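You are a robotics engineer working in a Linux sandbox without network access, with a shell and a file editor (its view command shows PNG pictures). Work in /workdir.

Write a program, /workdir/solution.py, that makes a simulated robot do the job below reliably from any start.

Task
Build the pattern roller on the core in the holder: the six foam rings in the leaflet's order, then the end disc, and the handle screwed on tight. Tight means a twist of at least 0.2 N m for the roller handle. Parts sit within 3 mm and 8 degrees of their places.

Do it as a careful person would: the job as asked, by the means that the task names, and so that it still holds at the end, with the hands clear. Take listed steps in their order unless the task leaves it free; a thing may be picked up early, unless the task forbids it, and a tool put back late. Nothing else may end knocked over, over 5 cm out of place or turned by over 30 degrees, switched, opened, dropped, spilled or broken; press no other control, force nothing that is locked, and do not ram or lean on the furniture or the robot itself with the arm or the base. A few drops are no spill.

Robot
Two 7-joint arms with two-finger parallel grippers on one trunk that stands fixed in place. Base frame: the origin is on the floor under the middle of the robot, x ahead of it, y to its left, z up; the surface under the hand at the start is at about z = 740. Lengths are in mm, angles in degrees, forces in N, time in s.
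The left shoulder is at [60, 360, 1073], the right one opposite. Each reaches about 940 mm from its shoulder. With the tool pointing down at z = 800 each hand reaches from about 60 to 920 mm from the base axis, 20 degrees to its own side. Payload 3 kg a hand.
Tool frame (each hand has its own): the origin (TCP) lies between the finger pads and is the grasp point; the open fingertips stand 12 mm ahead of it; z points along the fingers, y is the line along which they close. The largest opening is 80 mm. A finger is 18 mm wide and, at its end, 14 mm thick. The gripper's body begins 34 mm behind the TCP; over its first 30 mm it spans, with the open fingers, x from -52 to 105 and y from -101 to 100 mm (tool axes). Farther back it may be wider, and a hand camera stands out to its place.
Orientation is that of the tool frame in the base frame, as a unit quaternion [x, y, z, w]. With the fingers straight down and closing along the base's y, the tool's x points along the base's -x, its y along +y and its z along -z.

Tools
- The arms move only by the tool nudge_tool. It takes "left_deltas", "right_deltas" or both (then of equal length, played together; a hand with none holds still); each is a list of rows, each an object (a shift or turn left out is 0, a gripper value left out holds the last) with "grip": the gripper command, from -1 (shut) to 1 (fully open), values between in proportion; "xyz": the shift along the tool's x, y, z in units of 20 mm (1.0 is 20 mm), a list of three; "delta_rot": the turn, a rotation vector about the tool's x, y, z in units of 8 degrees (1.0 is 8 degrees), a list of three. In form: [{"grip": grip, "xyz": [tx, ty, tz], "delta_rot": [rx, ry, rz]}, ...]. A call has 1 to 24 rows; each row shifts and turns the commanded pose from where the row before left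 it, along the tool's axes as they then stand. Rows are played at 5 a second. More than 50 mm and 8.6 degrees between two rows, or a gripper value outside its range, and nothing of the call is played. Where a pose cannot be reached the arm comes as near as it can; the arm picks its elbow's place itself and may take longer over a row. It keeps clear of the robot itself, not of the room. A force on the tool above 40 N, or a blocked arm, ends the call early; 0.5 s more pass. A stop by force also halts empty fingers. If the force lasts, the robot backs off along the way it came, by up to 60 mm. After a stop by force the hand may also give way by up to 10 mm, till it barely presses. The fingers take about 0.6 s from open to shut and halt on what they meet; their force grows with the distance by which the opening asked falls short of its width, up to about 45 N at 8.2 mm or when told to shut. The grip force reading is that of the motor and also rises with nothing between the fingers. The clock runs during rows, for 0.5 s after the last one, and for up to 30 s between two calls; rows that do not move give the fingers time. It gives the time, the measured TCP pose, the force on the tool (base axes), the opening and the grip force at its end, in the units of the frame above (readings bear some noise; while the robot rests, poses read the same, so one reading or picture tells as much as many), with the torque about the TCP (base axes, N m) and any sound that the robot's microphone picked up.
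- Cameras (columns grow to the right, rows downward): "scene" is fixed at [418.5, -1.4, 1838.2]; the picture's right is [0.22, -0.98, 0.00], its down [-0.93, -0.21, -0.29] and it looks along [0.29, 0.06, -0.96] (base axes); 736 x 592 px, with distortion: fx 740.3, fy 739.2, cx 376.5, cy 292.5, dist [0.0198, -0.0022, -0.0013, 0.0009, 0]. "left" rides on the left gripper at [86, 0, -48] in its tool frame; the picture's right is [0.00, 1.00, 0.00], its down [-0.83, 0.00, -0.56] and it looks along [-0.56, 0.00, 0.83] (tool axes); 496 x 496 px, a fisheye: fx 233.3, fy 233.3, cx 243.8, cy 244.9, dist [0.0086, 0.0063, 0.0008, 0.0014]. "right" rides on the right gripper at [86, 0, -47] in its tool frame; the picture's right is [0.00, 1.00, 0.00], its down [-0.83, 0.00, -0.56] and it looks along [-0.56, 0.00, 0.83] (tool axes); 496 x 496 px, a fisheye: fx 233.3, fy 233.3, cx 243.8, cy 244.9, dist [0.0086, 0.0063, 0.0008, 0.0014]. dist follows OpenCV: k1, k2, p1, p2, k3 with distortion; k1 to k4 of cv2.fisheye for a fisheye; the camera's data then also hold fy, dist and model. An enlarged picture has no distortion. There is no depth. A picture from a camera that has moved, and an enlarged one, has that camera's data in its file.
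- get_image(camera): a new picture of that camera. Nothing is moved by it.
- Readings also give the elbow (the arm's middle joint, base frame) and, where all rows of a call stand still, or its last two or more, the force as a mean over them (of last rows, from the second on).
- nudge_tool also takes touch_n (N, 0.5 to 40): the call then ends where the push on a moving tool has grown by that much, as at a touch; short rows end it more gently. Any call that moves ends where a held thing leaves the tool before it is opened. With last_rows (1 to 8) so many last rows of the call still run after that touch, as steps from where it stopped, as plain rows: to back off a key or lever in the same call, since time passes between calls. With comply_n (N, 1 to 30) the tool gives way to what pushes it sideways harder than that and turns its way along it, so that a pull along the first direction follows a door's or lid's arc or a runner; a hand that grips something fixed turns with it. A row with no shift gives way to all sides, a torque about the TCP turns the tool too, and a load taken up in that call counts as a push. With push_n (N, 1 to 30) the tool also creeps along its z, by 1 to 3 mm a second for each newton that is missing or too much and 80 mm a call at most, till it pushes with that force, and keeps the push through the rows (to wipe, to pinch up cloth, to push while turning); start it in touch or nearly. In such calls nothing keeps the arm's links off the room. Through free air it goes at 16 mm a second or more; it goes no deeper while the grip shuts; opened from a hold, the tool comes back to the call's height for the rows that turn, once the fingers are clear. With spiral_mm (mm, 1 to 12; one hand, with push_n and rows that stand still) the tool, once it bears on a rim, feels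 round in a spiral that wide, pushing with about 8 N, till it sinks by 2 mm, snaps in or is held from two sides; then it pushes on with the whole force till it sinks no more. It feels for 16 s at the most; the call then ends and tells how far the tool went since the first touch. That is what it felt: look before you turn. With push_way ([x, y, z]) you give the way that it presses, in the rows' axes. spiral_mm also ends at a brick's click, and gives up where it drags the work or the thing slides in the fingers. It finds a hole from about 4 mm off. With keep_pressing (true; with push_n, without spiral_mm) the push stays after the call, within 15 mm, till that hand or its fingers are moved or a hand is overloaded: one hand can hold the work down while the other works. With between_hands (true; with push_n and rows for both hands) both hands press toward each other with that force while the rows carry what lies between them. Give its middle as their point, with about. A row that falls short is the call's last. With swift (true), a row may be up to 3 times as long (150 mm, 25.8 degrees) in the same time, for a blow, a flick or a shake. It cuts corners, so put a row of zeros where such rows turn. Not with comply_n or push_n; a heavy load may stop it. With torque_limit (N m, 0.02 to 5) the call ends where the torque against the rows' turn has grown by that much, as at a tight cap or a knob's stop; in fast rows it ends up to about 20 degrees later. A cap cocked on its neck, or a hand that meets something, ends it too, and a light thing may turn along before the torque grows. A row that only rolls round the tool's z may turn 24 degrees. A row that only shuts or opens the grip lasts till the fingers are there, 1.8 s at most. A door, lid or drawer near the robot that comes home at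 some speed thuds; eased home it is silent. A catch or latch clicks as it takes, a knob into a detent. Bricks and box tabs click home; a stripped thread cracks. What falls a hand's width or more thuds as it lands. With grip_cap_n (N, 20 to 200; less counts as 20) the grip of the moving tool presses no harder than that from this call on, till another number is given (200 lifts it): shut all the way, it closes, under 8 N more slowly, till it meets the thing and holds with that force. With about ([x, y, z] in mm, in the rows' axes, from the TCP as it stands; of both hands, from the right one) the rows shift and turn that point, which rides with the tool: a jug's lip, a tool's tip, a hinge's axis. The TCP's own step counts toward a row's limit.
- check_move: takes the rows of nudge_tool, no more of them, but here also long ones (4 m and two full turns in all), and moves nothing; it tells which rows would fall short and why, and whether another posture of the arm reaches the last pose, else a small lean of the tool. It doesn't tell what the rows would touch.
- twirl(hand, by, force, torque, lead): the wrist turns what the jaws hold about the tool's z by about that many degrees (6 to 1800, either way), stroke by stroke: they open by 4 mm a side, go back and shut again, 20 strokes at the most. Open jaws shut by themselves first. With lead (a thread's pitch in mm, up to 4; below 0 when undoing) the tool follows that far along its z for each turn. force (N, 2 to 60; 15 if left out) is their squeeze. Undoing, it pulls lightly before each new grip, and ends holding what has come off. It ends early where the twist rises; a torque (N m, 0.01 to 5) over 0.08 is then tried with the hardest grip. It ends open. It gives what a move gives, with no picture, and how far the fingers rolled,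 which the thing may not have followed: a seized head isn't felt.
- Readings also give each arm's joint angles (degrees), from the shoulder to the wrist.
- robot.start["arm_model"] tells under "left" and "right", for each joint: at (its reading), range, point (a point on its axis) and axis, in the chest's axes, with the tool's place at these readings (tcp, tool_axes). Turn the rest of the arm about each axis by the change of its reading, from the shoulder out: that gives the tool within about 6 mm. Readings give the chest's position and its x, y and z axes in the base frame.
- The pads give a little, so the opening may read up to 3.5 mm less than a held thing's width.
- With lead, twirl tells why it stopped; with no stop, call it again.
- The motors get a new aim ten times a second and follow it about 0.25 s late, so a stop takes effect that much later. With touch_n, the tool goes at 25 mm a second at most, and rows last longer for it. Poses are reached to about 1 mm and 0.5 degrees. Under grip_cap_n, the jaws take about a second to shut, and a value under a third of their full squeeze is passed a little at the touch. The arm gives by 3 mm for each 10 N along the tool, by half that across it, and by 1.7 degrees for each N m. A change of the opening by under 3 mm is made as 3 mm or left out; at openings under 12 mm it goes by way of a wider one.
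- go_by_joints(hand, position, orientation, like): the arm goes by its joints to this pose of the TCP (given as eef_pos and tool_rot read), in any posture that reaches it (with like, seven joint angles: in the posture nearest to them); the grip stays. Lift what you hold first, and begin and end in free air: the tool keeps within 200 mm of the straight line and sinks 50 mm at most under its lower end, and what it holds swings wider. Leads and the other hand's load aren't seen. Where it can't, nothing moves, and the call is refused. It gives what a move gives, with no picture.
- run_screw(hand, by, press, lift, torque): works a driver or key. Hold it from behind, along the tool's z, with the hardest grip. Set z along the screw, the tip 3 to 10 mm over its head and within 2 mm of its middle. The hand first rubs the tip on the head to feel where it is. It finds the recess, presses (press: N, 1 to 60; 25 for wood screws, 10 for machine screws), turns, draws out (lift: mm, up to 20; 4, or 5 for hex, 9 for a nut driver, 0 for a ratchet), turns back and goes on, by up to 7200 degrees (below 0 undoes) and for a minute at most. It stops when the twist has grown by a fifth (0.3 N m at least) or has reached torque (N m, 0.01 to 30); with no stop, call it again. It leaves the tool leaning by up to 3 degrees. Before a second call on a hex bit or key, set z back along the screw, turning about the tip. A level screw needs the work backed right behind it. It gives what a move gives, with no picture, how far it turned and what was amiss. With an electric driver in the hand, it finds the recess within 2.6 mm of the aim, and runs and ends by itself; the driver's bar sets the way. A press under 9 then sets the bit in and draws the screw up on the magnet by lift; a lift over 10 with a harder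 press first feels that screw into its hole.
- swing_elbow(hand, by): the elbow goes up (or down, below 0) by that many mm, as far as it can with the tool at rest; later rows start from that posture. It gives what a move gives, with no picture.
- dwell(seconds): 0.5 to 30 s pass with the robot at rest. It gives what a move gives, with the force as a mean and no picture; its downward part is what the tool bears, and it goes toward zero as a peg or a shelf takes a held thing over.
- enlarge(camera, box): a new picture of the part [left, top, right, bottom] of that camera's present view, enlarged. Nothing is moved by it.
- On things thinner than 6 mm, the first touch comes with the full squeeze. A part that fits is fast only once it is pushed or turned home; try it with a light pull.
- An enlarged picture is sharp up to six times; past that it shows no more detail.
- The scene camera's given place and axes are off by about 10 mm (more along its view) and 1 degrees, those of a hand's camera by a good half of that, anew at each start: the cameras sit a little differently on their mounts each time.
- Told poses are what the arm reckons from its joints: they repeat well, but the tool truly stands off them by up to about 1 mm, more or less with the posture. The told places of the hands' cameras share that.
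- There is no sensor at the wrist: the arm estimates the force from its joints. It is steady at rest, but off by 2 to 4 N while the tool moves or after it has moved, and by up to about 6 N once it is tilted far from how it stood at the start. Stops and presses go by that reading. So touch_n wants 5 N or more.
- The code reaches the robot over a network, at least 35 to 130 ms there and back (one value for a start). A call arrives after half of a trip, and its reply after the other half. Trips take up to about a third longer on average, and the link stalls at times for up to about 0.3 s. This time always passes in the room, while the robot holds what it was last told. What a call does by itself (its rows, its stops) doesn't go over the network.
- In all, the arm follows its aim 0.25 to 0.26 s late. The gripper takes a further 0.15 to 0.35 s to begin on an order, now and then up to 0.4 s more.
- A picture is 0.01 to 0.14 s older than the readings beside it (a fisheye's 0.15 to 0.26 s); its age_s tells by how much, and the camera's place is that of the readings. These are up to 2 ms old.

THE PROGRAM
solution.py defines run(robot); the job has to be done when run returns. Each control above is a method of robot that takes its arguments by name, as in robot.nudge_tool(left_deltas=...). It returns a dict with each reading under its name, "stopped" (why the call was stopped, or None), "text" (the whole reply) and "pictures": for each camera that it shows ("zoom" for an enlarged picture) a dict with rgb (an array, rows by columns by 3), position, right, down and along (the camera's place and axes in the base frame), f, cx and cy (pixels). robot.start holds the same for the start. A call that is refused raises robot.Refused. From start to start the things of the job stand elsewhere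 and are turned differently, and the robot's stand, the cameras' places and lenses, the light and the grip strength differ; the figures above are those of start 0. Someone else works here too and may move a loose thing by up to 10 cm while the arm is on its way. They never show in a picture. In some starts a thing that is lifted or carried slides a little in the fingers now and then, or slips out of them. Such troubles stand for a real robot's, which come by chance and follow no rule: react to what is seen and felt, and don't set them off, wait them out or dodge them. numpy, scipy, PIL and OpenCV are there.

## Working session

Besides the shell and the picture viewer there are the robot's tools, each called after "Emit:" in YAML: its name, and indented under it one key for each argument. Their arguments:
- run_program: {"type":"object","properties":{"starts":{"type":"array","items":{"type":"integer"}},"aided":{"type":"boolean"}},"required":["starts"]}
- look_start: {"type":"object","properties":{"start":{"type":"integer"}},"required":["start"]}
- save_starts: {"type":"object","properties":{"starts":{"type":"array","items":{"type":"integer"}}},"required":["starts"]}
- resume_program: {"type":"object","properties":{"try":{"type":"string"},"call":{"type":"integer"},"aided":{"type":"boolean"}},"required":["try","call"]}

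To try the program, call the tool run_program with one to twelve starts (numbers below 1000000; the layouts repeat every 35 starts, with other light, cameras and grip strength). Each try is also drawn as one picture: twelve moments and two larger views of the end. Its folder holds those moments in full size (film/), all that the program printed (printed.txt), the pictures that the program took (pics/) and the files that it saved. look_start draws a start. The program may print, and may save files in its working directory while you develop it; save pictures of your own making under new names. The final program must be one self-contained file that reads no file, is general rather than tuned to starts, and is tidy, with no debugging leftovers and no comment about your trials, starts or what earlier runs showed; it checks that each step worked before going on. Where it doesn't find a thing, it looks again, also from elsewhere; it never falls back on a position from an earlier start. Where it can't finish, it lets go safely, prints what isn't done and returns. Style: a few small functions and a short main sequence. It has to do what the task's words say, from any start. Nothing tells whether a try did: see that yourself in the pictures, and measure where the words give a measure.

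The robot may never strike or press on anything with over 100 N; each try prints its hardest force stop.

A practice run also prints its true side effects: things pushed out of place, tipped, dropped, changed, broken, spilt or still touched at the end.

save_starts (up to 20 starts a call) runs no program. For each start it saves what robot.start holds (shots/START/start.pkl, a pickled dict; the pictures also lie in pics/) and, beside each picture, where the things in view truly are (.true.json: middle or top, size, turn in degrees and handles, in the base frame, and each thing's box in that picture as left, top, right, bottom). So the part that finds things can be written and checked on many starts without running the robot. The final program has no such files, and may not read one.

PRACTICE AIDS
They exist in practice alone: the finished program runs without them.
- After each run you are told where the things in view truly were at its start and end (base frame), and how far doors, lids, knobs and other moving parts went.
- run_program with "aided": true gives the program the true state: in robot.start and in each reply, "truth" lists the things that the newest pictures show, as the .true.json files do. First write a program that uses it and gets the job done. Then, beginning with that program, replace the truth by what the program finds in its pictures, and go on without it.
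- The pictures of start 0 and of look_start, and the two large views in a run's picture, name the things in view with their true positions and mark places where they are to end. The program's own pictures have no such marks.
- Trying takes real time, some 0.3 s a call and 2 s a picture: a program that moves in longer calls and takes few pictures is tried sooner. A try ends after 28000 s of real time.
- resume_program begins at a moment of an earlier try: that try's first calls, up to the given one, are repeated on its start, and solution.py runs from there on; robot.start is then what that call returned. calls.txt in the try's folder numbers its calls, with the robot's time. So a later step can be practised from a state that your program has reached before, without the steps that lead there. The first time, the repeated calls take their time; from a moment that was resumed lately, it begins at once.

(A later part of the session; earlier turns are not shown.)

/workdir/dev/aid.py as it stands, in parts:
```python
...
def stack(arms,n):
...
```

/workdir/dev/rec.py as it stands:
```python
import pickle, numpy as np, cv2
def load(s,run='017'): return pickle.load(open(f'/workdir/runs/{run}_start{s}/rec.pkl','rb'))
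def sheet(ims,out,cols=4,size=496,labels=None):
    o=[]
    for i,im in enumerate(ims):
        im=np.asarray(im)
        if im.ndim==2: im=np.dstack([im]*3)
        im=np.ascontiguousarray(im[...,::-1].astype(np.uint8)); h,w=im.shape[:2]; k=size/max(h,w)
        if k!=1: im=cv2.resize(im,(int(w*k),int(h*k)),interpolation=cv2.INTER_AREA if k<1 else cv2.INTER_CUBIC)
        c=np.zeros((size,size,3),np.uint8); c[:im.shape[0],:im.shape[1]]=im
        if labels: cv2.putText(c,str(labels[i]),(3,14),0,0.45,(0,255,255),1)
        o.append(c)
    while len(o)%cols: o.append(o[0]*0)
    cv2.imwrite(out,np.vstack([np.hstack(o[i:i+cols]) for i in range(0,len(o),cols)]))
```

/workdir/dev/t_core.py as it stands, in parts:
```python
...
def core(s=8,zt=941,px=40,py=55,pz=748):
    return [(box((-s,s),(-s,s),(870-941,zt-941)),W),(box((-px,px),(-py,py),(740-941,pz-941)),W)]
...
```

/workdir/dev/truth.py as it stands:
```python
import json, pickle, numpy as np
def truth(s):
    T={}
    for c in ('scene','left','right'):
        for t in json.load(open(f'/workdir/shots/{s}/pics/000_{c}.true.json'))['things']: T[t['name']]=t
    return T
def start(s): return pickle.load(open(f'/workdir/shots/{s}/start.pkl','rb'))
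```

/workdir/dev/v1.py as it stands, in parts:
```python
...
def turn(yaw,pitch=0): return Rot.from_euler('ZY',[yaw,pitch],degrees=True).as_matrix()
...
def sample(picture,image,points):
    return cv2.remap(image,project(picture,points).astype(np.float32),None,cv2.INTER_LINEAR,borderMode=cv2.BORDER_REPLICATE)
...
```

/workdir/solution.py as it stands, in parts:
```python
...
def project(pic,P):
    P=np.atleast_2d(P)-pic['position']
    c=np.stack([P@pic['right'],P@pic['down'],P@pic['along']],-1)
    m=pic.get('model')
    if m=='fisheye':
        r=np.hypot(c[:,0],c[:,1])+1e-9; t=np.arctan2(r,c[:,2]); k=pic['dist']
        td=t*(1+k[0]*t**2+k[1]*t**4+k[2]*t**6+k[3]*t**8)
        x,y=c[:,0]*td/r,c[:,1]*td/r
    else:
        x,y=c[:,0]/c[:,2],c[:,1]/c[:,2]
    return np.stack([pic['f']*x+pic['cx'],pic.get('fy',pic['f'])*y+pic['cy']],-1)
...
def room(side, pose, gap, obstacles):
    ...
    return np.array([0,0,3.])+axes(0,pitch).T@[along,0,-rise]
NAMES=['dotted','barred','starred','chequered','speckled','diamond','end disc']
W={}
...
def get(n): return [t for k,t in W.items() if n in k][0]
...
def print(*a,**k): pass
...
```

View /workdir/tmp/a.png

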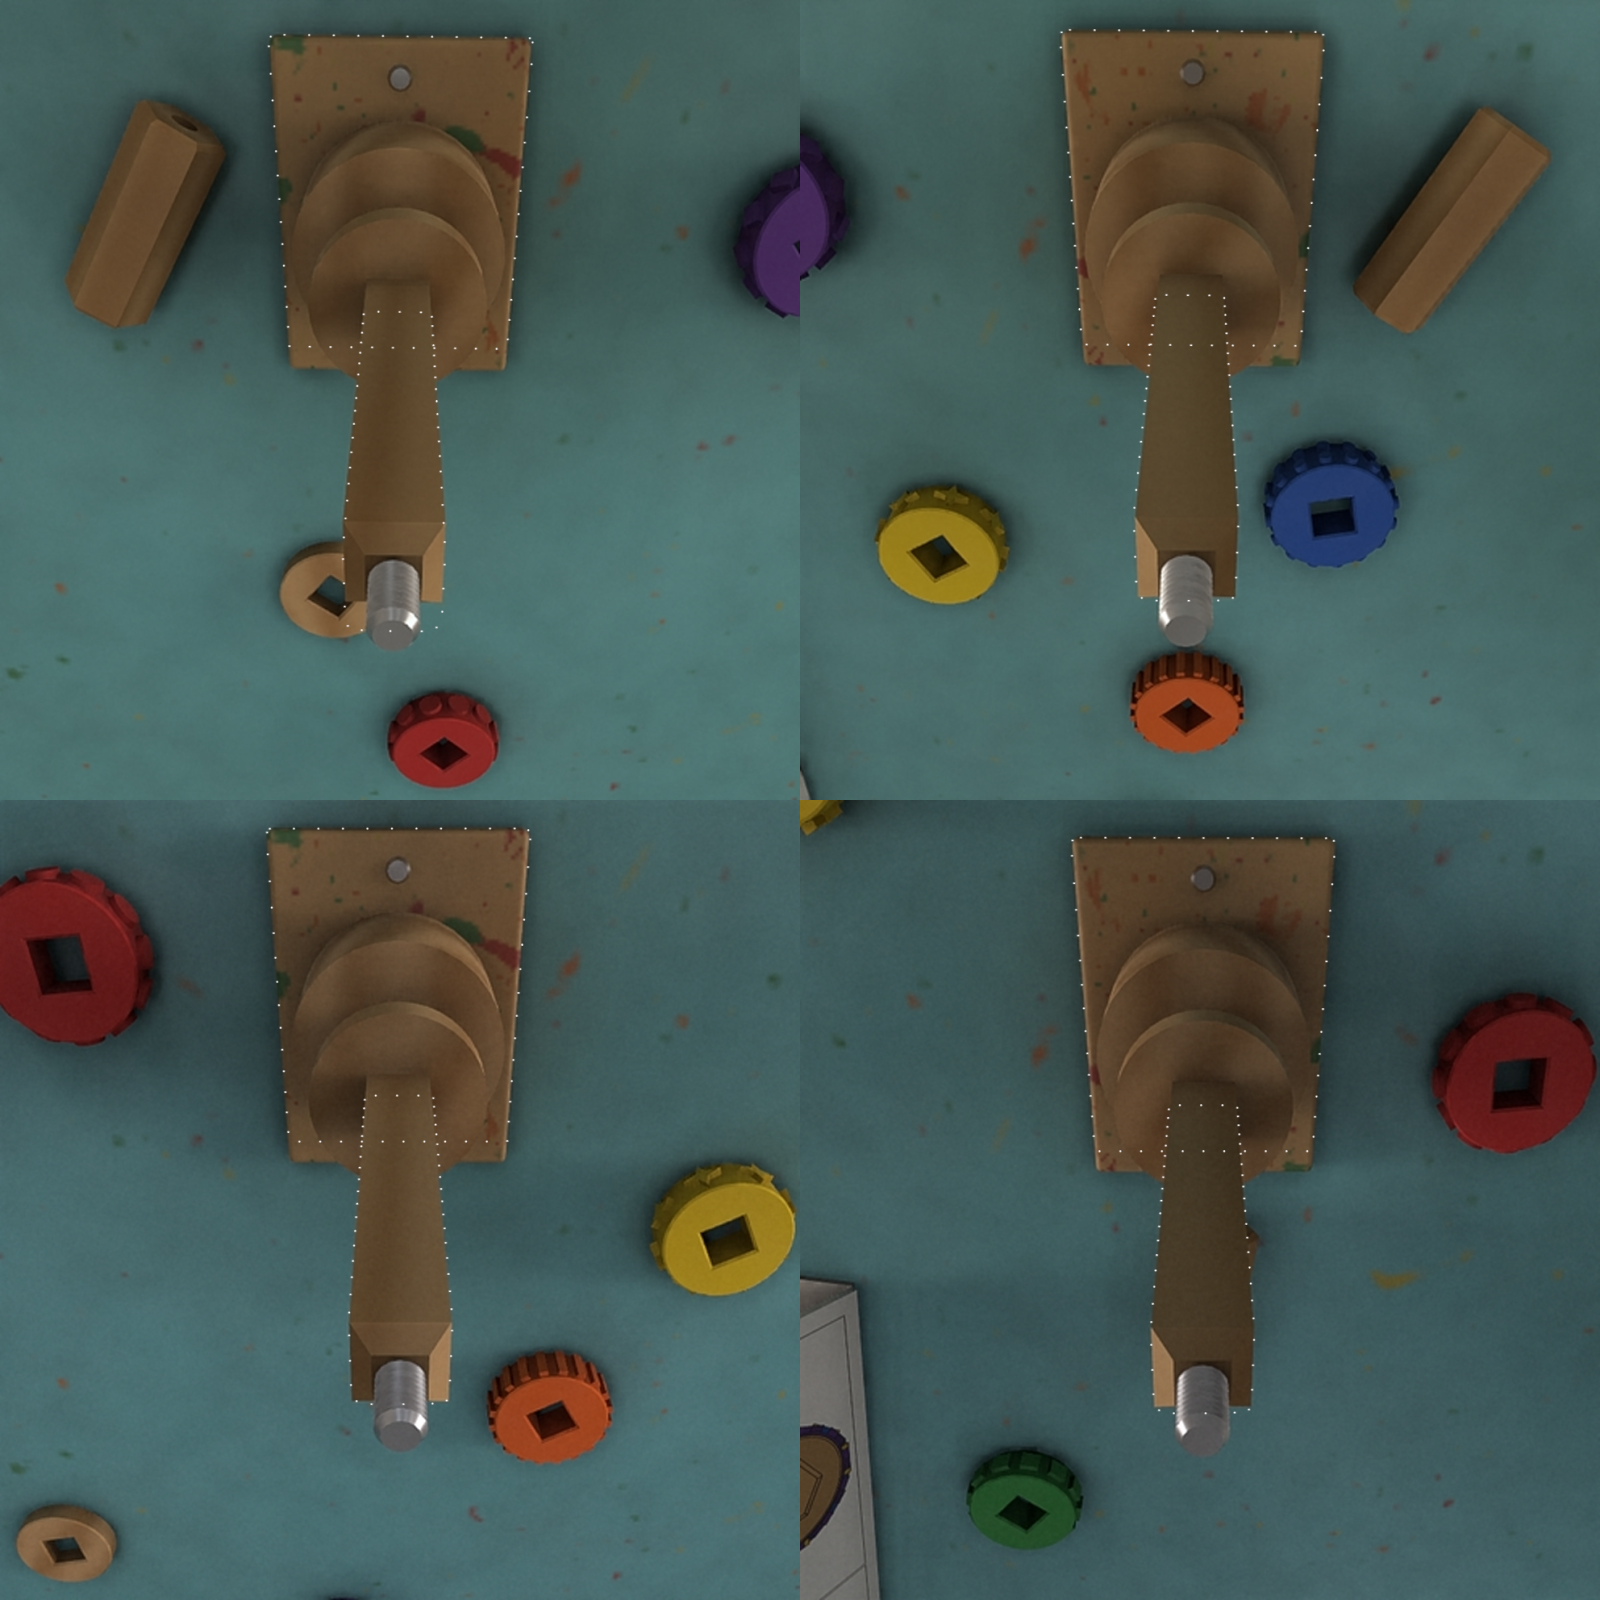

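```bash
cd /workdir; python3 - <<'E'
import sys,time; sys.path.insert(0,'dev')
from rec import *
from v2 import *
from truth import *
ims=[]
for s in (17,22):
    r=load(s)
    for d in r[:2]: ims.append(d['pic']['rgb'])
    g=np.stack(np.meshgrid(np.arange(1400,-100,-3.),np.arange(900,-900,-3.),[745.],indexing='ij'),-1)[:,:,0]
    for d in r[:2]: ims.append(sample(d['pic'],d['pic']['rgb'],g))
sheet(ims,'tmp/b.png',4,440)
P=[]
for s in range(35):
    T=truth(s); L=[t for n,t in T.items() if 'leaf' in n]
    if not L: print(s,'no leaflet',end='; '); continue
    L=L[0]; R=turn(L['yaw']+90)
    q=np.array([(np.array(t['centre'])-L['centre'])@R for n,t in T.items() if 'leaf' not in n])
    q=q[abs(q[:,1])<260]; P.append(round(-q[:,0].max()-96.5))
print('nearest part centre to foot line',P)
E
```

```text
0 no leaflet; 1 no leaflet; 2 no leaflet; 3 no leaflet; 4 no leaflet; 5 no leaflet; 6 no leaflet; 8 no leaflet; 9 no leaflet; 10 no leaflet; 12 no leaflet; 14 no leaflet; 15 no leaflet; 16 no leaflet; 20 no leaflet; 21 no leaflet; 22 no leaflet; 23 no leaflet; 24 no leaflet; 25 no leaflet; 26 no leaflet; 27 no leaflet; 28 no leaflet; 29 no leaflet; 30 no leaflet; 31 no leaflet; 32 no leaflet; 33 no leaflet; 34 no leaflet; nearest part centre to foot line [183, 74, 130, 112, 187, 210]
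```

View /workdir/tmp/b.png

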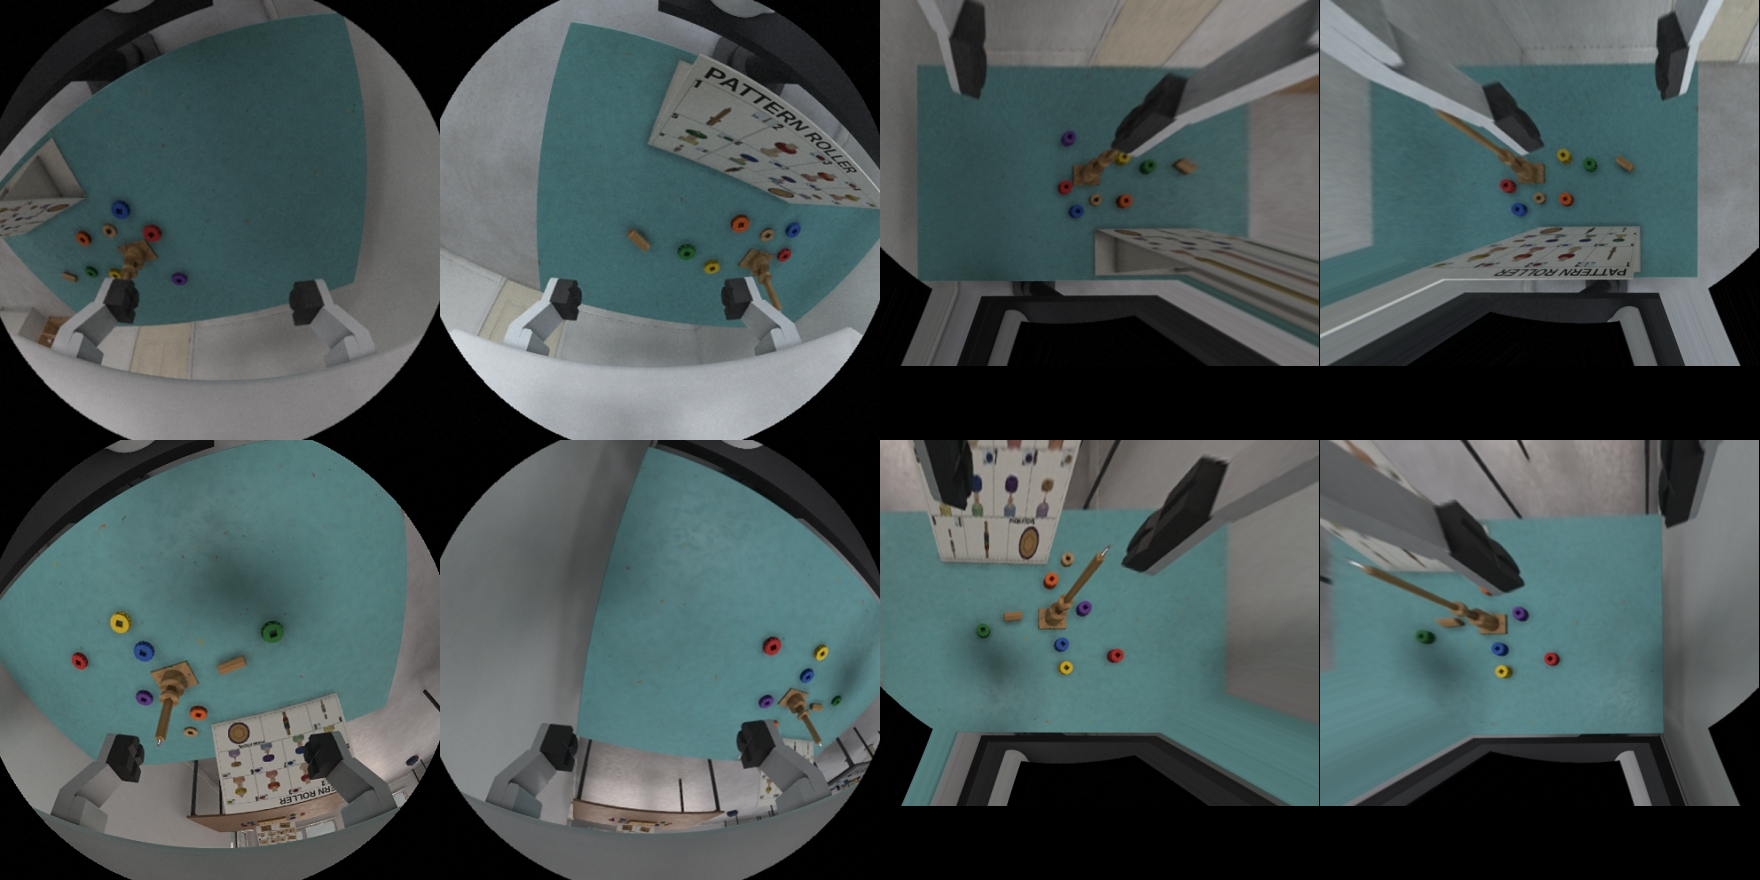

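```bash
cd /workdir
cat > dev/sol.py <<'E'
"""Builds the pattern roller: six foam rings and the end disc on the core, the handle screwed on.

A pose is [x, y, z, yaw, pitch, roll] in the base frame (mm, degrees). Unturned, a part stands
as it will on the core, and a hand points down with its camera on the side toward the robot.
"""
import itertools
from collections import namedtuple
from functools import cache

import cv2
import numpy as np
from scipy import ndimage
from scipy.linalg import null_space
from scipy.spatial import ConvexHull
from scipy.spatial.distance import cdist
from scipy.spatial.transform import Rotation

TABLE, STUD_TOP, TRAVEL = 740., 957., 1045.
SHOULDER = {'left': np.array([60., 360, 1073]), 'right': np.array([60., -360, 1073])}
TIGHT = .45         # N m asked of the wrist, well over the 0.2 needed
TRIES = 12          # rounds of looking and handling for one part
UP = np.array([0., 0, 1])
TO_TOOL = np.diag([-1., 1, -1])
RANDOM = np.random.default_rng(0)


class Stuck(Exception):
    """The job cannot go on."""


# ---------------------------------------------------------------- geometry

def unit(vectors):
    return vectors / np.linalg.norm(vectors, axis=-1, keepdims=True)


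def frame(poses):
    return Rotation.from_euler('ZYX', np.asarray(poses)[..., 3:], degrees=True).as_matrix()


def placed(points, poses):
    return points @ np.swapaxes(frame(poses), -1, -2) + poses[..., None, :3]


def at_height(pose, z):
    return np.r_[pose[:2], z, pose[3:]]


def bearing(vector):
    return np.degrees(np.arctan2(vector[1], vector[0]))


def box(xs, ys, zs):
    return np.array(list(itertools.product(xs, ys, zs)), float)


def prism(sides, radius, *heights):
    angles = (np.arange(sides) + .5) * 2 * np.pi / sides
    return np.array([(radius * np.cos(a), radius * np.sin(a), z) for a in angles for z in heights])


def balls(radius, corner, *edges):
    """Rows of [x, y, z, radius] that fill what the edges span from the corner."""
    points = np.array([corner], float)
    for edge in np.array(edges, float):
        shares = np.linspace(0, 1, 2 + int(np.linalg.norm(edge) / radius))
        points = (points[:, None] + shares[:, None] * edge).reshape(-1, 3)
    return np.c_[points, np.full(len(points), radius)]


def placed_balls(body, pose):
    return np.c_[placed(body[:, :3], pose), body[:, 3]]


# ---------------------------------------------------------------- the things

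# A colour is the logarithm of red, green and blue, less their mean.
COLOURS = {'teal': (-.21, .11, .11), 'pale': (.02, .01, -.03), 'wood': (.26, .05, -.3),
           'red': (.69, -.33, -.36), 'orange': (.65, -.04, -.6), 'yellow': (.48, .32, -.78),
           'green': (-.23, .4, -.16), 'blue': (-.44, -.04, .5), 'purple': (.02, -.32, .31)}
DARK = np.full(3, -1 / 3)

# A shape is a list of convex solids: their corners, and how they stand out from what lies around.
Part = namedtuple('Part', 'name colour shape width height seat')


def tint(colour):
    return unit(np.subtract(COLOURS[colour], COLOURS['teal']))


def holed_part(name, colour, radius, height, seat):
    top, hole = height / 2, DARK - tint(colour) / 2
    shape = [(prism(24, radius, -top, top), tint(colour)),
             (prism(4, 13.1, top), hole), (prism(4, 12, top - 1), hole)]
    return Part(name, colour, shape, 2 * radius + 1, height, seat)


LEAFLET_ORDER = ('red', 'orange', 'yellow', 'green', 'blue', 'purple')
RINGS = [holed_part(f'{colour} ring', colour, 24.3, 18, 837 + 18 * level)
         for level, colour in enumerate(LEAFLET_ORDER)]
DISC = holed_part('end disc', 'wood', 23.3, 10, 941)
HANDLE = Part('handle', 'wood', [(np.vstack([prism(6, 15, -33, 33), prism(6, 13, -35, 35)]),
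                                  tint('wood'))], 28, 70, 981)
PLATE = [(box((-40, 40), (-55, 55), (0, 7)), tint('wood'))]
SHAFT = [(box((-8, 8), (-8, 8), (88, 201)), tint('wood'))]
PADS = [(np.vstack([box((-9, 9), (39.7 * side, 48.2 * side), (4.3, -9.4)),
                    box((-5.5, 5.5), (39.7 * side, 48.2 * side), (-12.4,))]), DARK)
        for side in (-1, 1)]

HAND = np.vstack([balls(22, (0, -81, 55), (0, 162, 0), (0, 0, 34)),
                  balls(20, (34, 0, 58), (0, 0, 10)), balls(22, (-93, 0, 65), (63, 0, 28)),
                  balls(47, (0, 0, 132), (0, 0, 122)),
                  balls(26, (-16, -66, 130), (32, 0, 0), (0, 132, 0))])
LEAFLET = balls(16, (10, -200, 0), (130, 0, 256), (0, 400, 0))


def core_body(core, filled):
    """Holder and core, with parts on it up to the height filled."""
    return placed_balls(np.vstack([
        balls(8, (-33, -48, 0), (66, 0, 0), (0, 96, 0)), balls(35, (0, 0, 5), (0, 0, 25)),
        balls(27.5, (0, 0, 50), (0, 0, filled - TABLE - 62)), balls(12, (0, 0, 90), (0, 0, 117))]),
        core)


# ---------------------------------------------------------------- seeing

CELL = 4.
GRID = box(np.arange(150, 1250, CELL), np.arange(-850, 850, CELL), [TABLE]).reshape(275, -1, 3)


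def project(picture, points):
    axes = np.array([picture[name] for name in ('right', 'down', 'along')])
    local = (points - picture['position']) @ axes.T
    off_axis = np.hypot(local[..., 0], local[..., 1]) + 1e-9
    angle = np.arctan2(off_axis, local[..., 2])
    if picture.get('model') == 'fisheye':
        bent = angle * np.polyval([*picture['dist'][::-1], 1], angle ** 2)
    else:
        bent = np.tan(np.minimum(angle, 1.5))
    focal = picture['f'], picture.get('fy', picture['f'])
    return local[..., :2] * (bent / off_axis)[..., None] * focal + (picture['cx'], picture['cy'])


def sample(picture, image, points):
    """What the image shows at a two-dimensional array of points in the room."""
    return cv2.remap(image, np.float32(project(picture, points)), None, cv2.INTER_LINEAR)


def logged(picture):
    return np.log(cv2.GaussianBlur(np.float32(picture['rgb']), (0, 0), .7) + 10)


def colour_maps(picture, points):
    """For each colour, which of the points show it."""
    seen = sample(picture, logged(picture), points)
    offsets = (seen - seen.mean(-1, keepdims=True))[..., None, :] - list(COLOURS.values())
    nearest = np.linalg.norm(offsets, axis=-1).argmin(-1)
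    return {colour: nearest == index for index, colour in enumerate(COLOURS)}


def outline(corners, eye, count=40):
    """Points around a convex solid as seen from the eye, and the directions into it."""
    rays = corners - eye
    middle = rays.mean(0)
    rim = corners[ConvexHull(rays @ null_space([middle]) / (rays @ middle)[:, None]).vertices]
    edges = np.roll(rim, -1, 0) - rim
    ends = np.r_[0, np.cumsum(np.linalg.norm(edges, axis=1))]
    steps = np.interp((np.arange(count) + .5) / count, ends / ends[-1], range(len(ends)))
    points = rim[steps.astype(int)] + steps[:, None] % 1 * edges[steps.astype(int)]
    normals = unit(np.cross(edges[steps.astype(int)], points - eye))
    return np.stack([points, normals * np.sign(normals @ middle)[:, None]])


def fit(picture, shape, pose, spread):
    """Searches around the pose for the one that lays the shape's outline on the picture's edges.

    Gives that pose and the share of the outline that the picture bears out.
    """
    image, scatter = logged(picture), np.diag(np.square(spread))
    tints = np.repeat([solid_tint for _, solid_tint in shape], 40, axis=0)
    pixel = np.linalg.norm(pose[:3] - picture['position']) / picture['f']
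    for width in np.geomspace(max(*spread[:3], 3), 1.2 * pixel, 20):
        poses = np.vstack([pose, RANDOM.multivariate_normal(pose, scatter, 200)])
        eye = (picture['position'] - pose[:3]) @ frame(pose)
        points, inward = np.hstack([outline(corners, eye) for corners, _ in shape])
        inner, outer = (sample(picture, image, placed(points + side * inward, poses))
                        for side in (width, -width))
        contrast = ((inner - outer) * tints).sum(-1)
        best = poses[np.argsort(np.arcsinh(10 * contrast).sum(1))[-25:]]
        pose, scatter = best.mean(0), .3 * scatter + np.cov(best.T)
    return pose, np.mean(contrast[0] > .06)


def blobs(picture, core):
    """Colour and place of every small thing that the picture shows on the table."""
    covered = np.zeros(picture['rgb'].shape[:2], np.float32)
    for corners in (box((-46, 46), (-61, 61), (0, 12)), prism(12, 36, 0, 215)):
        rim = cv2.convexHull(np.int32(project(picture, placed(corners, core))))
        cv2.fillConvexPoly(covered, rim, 1)
    points = GRID + 10 * UP
    maps, clear = colour_maps(picture, points), sample(picture, covered, points) < .5
    for colour in ('wood', *LEAFLET_ORDER):
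        labels, count = ndimage.label(ndimage.uniform_filter(1. * (maps[colour] & clear), 6) > .5)
        for blob in (labels == label for label in range(1, count + 1)):
            if 300 < blob.sum() * CELL ** 2 < 7000:
                around = ndimage.binary_dilation(blob, iterations=8) & ~blob & clear
                if maps['teal'][around].mean() > .3:
                    yield colour, points[blob].mean(0)


def leaflet_pose(bare):
    """The leaflet's foot cuts a square notch, 420 mm wide, into the bare table."""
    offsets = box(*[np.arange(-70, 71) * CELL] * 2, [0])
    scores = []
    for yaw in range(0, 360, 2):
        back, side, _ = (offsets @ frame([0, 0, 0, yaw, 0, 0])).T
        inside, near = ((-rim < back) & (back < 150) & (abs(side) < 210 + rim) for rim in (0, 30))
        kernel = (near & ~inside) / np.sum(near & ~inside) - inside / np.sum(inside)
        match = cv2.filter2D(np.float32(bare), -1, kernel.reshape(141, 141),
                             borderType=cv2.BORDER_CONSTANT)
        scores.append((match.max(), *GRID.reshape(-1, 3)[match.argmax()], yaw, 0, 0))
    return np.array(max(scores)[1:])


def core_guess(pictures):
    """The spot over which the pictures show wood all the way up."""
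    votes = sum(1 * colour_maps(picture, GRID + height * UP)['wood']
                for picture in pictures for height in range(0, 200, 20))
    return np.r_[GRID.reshape(-1, 3)[ndimage.uniform_filter(1. * votes, 3).argmax()], 0, 0, 0]
E
cat > dev/t_survey.py <<'E'
import sys,time; sys.path.insert(0,'dev')
from rec import *
from truth import *
from sol import *
def calibrate(pic,p,R):
    hand=np.r_[p,Rotation.from_matrix(R@TO_TOOL).as_euler('ZYX',degrees=True)]
    seen,sc=fit(pic,PADS,hand,(6,6,6,.7,0,.7)); W=frame(hand)@frame(seen).T
    return dict(pic,position=p+W@(pic['position']-seen[:3]),**{k:W@pic[k] for k in ('right','down','along')}),sc,(seen-hand)
NAME={'red':'dotted','orange':'barred','yellow':'starred','green':'chequered','blue':'speckled','purple':'diamond'}
if __name__=='__main__':
  ims=[];O=[]
  for s in range(35):
    st=start(s); T=truth(s); get=lambda n:[np.array(t['centre']) for k,t in T.items() if n in k][0]
    cal=[calibrate(st['pictures'][c],np.array(st[c+'_eef_pos']),Rotation.from_quat(st[c+'_tool_rot']).as_matrix()) for c in ('left','right')]
    pics=[c[0] for c in cal]; O+=[[*c[2],c[1]] for c in cal]
    t0=time.time(); core=core_guess(pics); t1=time.time()
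    bare=np.any([colour_maps(p,GRID)['teal'] for p in pics],0); L=leaflet_pose(bare); t2=time.time()
    B=[b for p in pics for b in blobs(p,core)]; t3=time.time()
    want=[(c,get(n)) for c,n in NAME.items()]+[('wood',get('disc')),('wood',get('handle'))]
    err=[min([np.linalg.norm((p-q)[:2]) for c2,q in B if c2==c],default=999) for c,p in want]
    extra=[(c,q[:2].round().tolist()) for c,q in B if min(np.linalg.norm((p-q)[:2]) for c2,p in want if c2==c)>25]
    LT=[t for k,t in T.items() if 'leaf' in k]
    print(s,'core',(core[:2]-get('core')[:2]).round(),'leaf',L[[0,1,3]],LT and (placed(np.array([[-96.5,0,0]]),np.r_[LT[0]['centre'],LT[0]['yaw']+90,0,0])[0,:2].round(),LT[0]['yaw']+90),'err',np.round(err).astype(int),extra or '')
    im=np.uint8(bare*160); 
    for q in placed(box([0,150],[-210,210],[0]),L): cv2.circle(im,(int((q[1]+850)/4),int((q[0]-150)/4)),4,255,-1)
    ims.append(im[::-1,::-1])
  print(t1-t0,t2-t1,t3-t2,np.mean(O,0).round(2),np.min(O,0).round(2))
  o=np.vstack([np.hstack(ims[i:i+5]) for i in range(0,35,5)]); cv2.imwrite('tmp/a.png',cv2.resize(o,None,fx=.7,fy=.7,interpolation=cv2.INTER_AREA))
E
python3 dev/t_survey.py
```

```text
0 core [ 4. -8.] leaf [910. 306.   0.] [] err [4 4 4 4 4 3 5 5] 
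1 core [-2. -6.] leaf [882. 410. 356.] [] err [2 2 5 1 1 3 4 5] 
2 core [-2. -4.] leaf [882. 326.   0.] [] err [1 3 5 2 1 1 5 1] [('blue', [1212.0, 395.0])]
3 core [-2.  4.] leaf [834. 458. 352.] [] err [5 5 7 5 5 4 3 7] 
4 core [2. 0.] leaf [886. 350.   0.] [] err [2 2 2 2 2 3 4 3] [('blue', [1129.0, 678.0])]
5 core [ 10. -10.] leaf [794. 462.   0.] [] err [2 1 3 3 2 4 7 4] 
6 core [-4. -4.] leaf [818. 514.  18.] [] err [ 4  3  1  3  1  2 11  4] 
7 core [  2. -10.] leaf [866. 326.   0.] (array([866., 335.]), -1.0) err [4 4 3 5 2 5 2 5] 
8 core [0. 0.] leaf [890. 326.   0.] [] err [2 2 4 4 3 3 4 2] 
9 core [-4.  2.] leaf [918. 318.   0.] [] err [4 2 1 2 1 3 1 3] 
10 core [ 2. -2.] leaf [858. 302. 358.] [] err [2 1 3 1 1 2 2 5] [('blue', [1130.0, 518.0])]
11 core [-4. -8.] leaf [818. 338. 346.] (array([819., 351.]), -13.0) err [1 7 3 2 6 6 1 2] 
12 core [ 0. -6.] leaf [914. 398. 356.] [] err [5 4 4 8 4 7 1 6] 
13 core [2. 0.] leaf [818. 362.   4.] (array([818., 376.]), 4.0) err [4 4 4 3 3 1 5 4] Traceback (most recent call last):
  File "/workdir/dev/t_survey.py", line 23, in <module>
    print(s,'core',(core[:2]-get('core')[:2]).round(),'leaf',L[[0,1,3]],LT and (placed(np.array([[-96.5,0,0]]),np.r_[LT[0]['centre'],LT[0]['yaw']+90,0,0])[0,:2].round(),LT[0]['yaw']+90),'err',np.round(err).astype(int),extra or '')
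                             ~~~^^^^^^^^
  File "/workdir/dev/t_survey.py", line 13, in <lambda>
    st=start(s); T=truth(s); get=lambda n:[np.array(t['centre']) for k,t in T.items() if n in k][0]
                                          ~~~~~~~~~~~~~~~~~~~~~~~~~~~~~~~~~~~~~~~~~~~~~~~~~~~~~~^^^
IndexError: list index out of range
```

View /workdir/tmp/a.png

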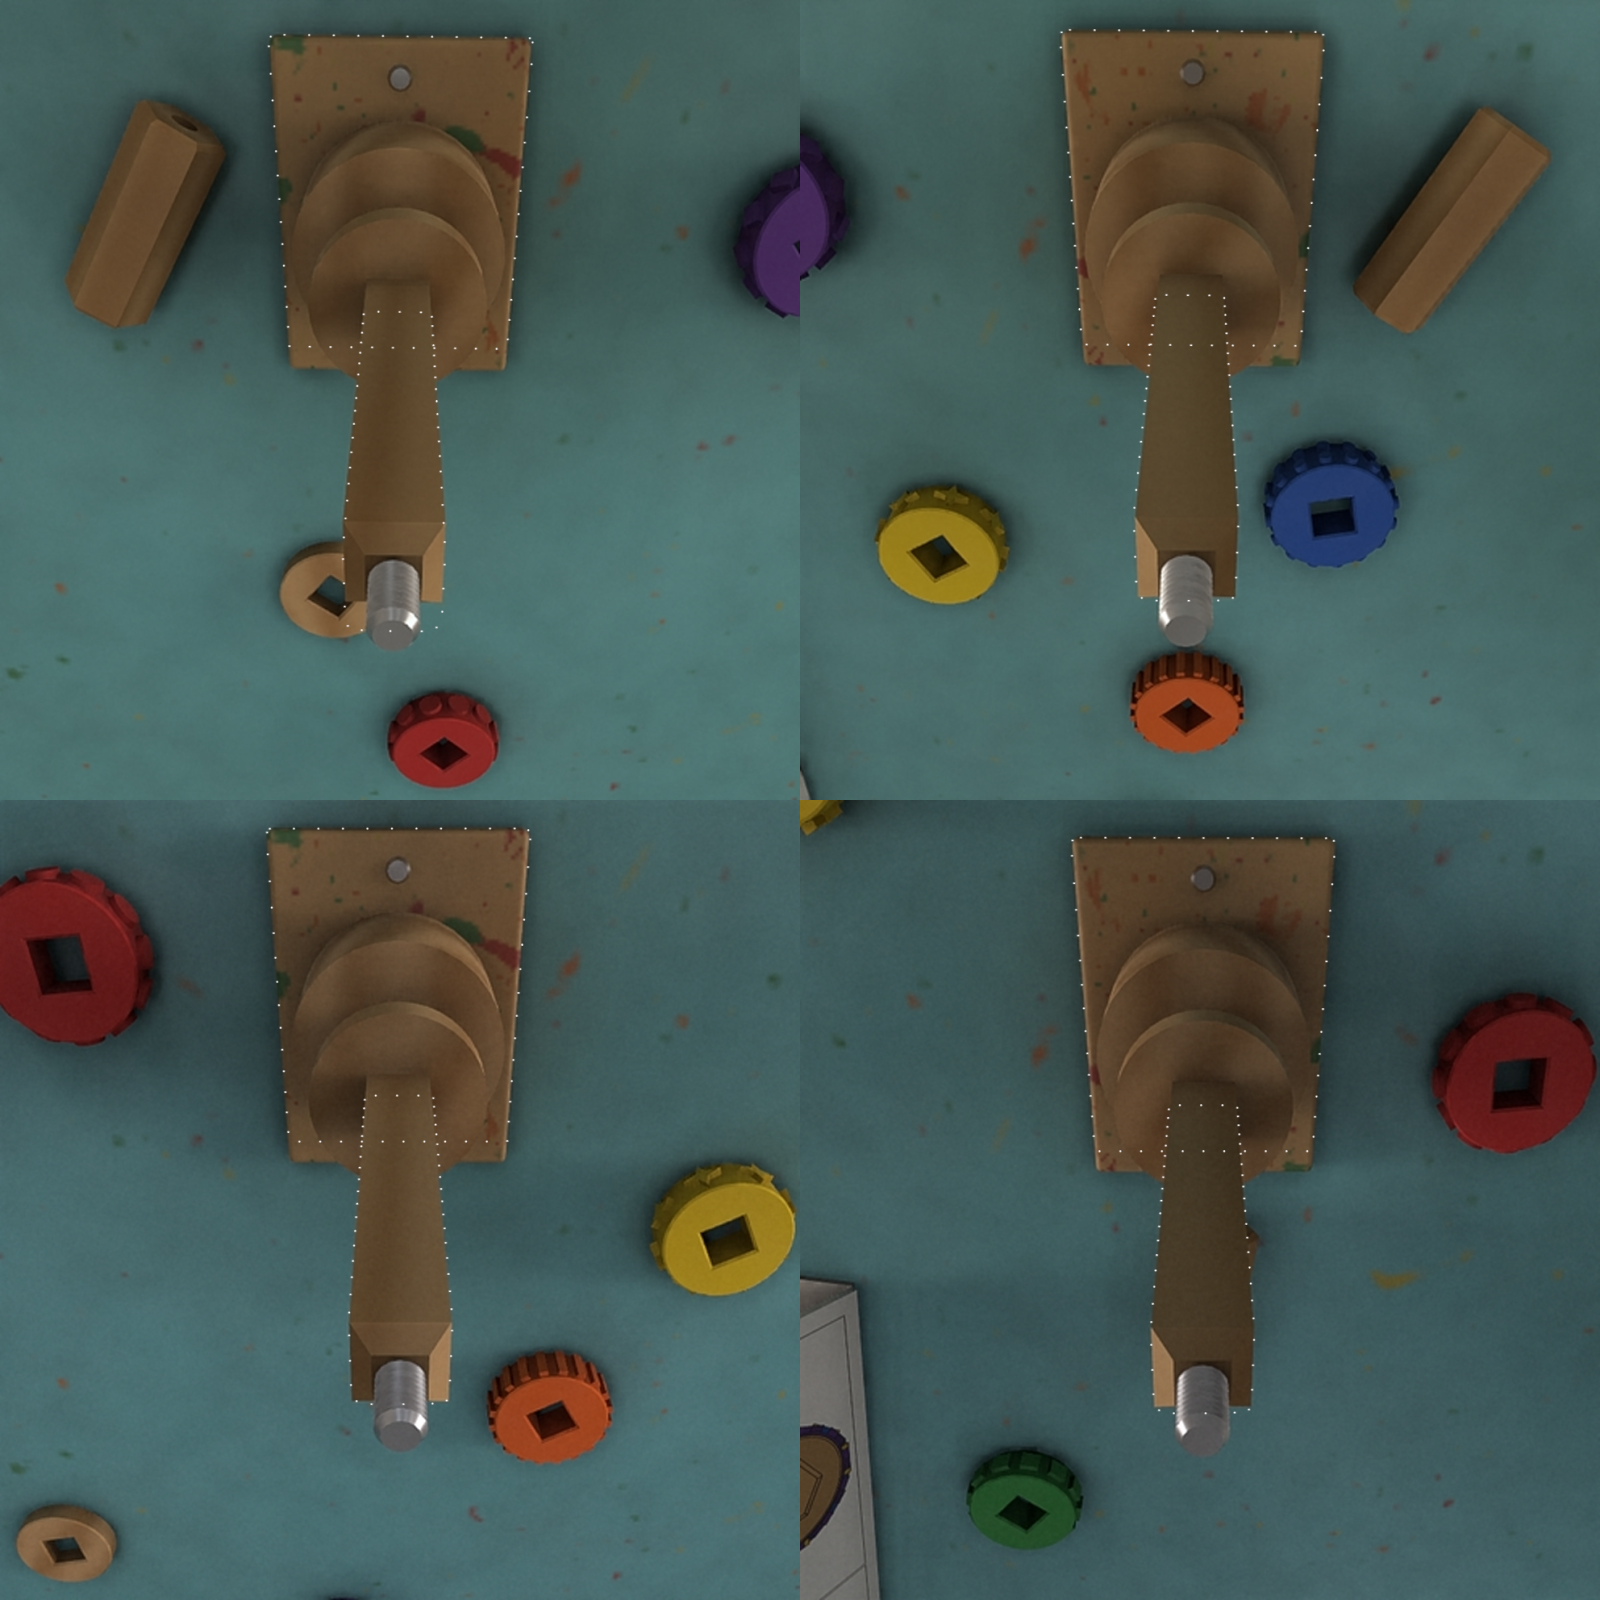

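```bash
cd /workdir; sed -i "s/get=lambda n:\[np.array(t\['centre'\]) for k,t in T.items() if n in k\]\[0\]/get=lambda n:([np.array(t['centre']) for k,t in T.items() if n in k]+[np.zeros(3)])[0]/" dev/t_survey.py; rm tmp/a.png; python3 dev/t_survey.py | tail -22
```

```text
14 core [658. -14.] leaf [874. 210. 358.] [] err [ 1  6 13  5  5  2  5 11] [('wood', [639.0, -126.0])]
15 core [ 4. -8.] leaf [926. 230. 356.] [] err [6 2 6 3 3 4 5 3] 
16 core [10.  2.] leaf [882. 110.   6.] [] err [13 10  9 15  8  7  5 10] 
17 core [ 0. -4.] leaf [ 470. -198.  180.] (array([ 466., -197.]), 180.0) err [1 0 0 0 2 2 2 6] 
18 core [-4.  0.] leaf [ 494. -462.  176.] (array([ 493., -462.]), 175.0) err [4 1 2 3 1 3 4 2] [('wood', [488.0, -339.0])]
19 core [  2. -10.] leaf [874. 234.   0.] (array([870., 259.]), 0.0) err [4 2 4 3 2 7 7 3] 
20 core [ 2. -6.] leaf [818. 334.   8.] [] err [4 5 5 6 5 6 3 7] 
21 core [ 2. -8.] leaf [846. 354.   4.] [] err [1 2 1 2 4 4 2 1] 
22 core [ 2. -2.] leaf [886. 418.   0.] [] err [4 9 7 7 6 6 5 7] [('blue', [1220.0, 531.0])]
23 core [2. 0.] leaf [826. 202.  10.] [] err [1 3 1 3 2 3 5 3] 
24 core [ 6. -6.] leaf [806. 486. 356.] [] err [5 2 4 4 4 5 6 4] 
25 core [-4.  0.] leaf [830. 458. 354.] [] err [3 7 4 7 5 6 2 6] 
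26 core [ 4. -8.] leaf [926. 242.   0.] [] err [ 3  7  0  2  2  1  5 18] 
27 core [ 6. -8.] leaf [862. 294. 354.] [] err [1 1 1 2 8 2 4 3] 
28 core [654. -10.] leaf [802. 342.   4.] [] err [3 7 1 5 2 3 8 4] 
29 core [ 2. -8.] leaf [966. 330.   0.] [] err [ 6  9  7  4  7  9  3 11] 
30 core [ 0. -6.] leaf [838. 438.   2.] [] err [ 5 13  2  4  4 10  4  7] 
31 core [ 0. -4.] leaf [906. 298. 352.] [] err [5 6 3 5 3 4 3 5] 
32 core [  4. -10.] leaf [914. 318.   0.] [] err [1 2 4 5 4 6 1 4] [('blue', [1200.0, 622.0])]
33 core [-8. -8.] leaf [818. 494. 358.] [] err [ 1 15  2  1  2  2  3  4] 
34 core [ 2. -4.] leaf [862. 294.   4.] [] err [3 3 4 5 6 4 4 5] 
1.2700681686401367 1.2828280925750732 0.20585298538208008 [-1.5   0.09  0.74  0.32 -0.    0.13  0.99] [-12.5   -8.7  -11.02  -1.62  -0.    -0.74   0.96]
```

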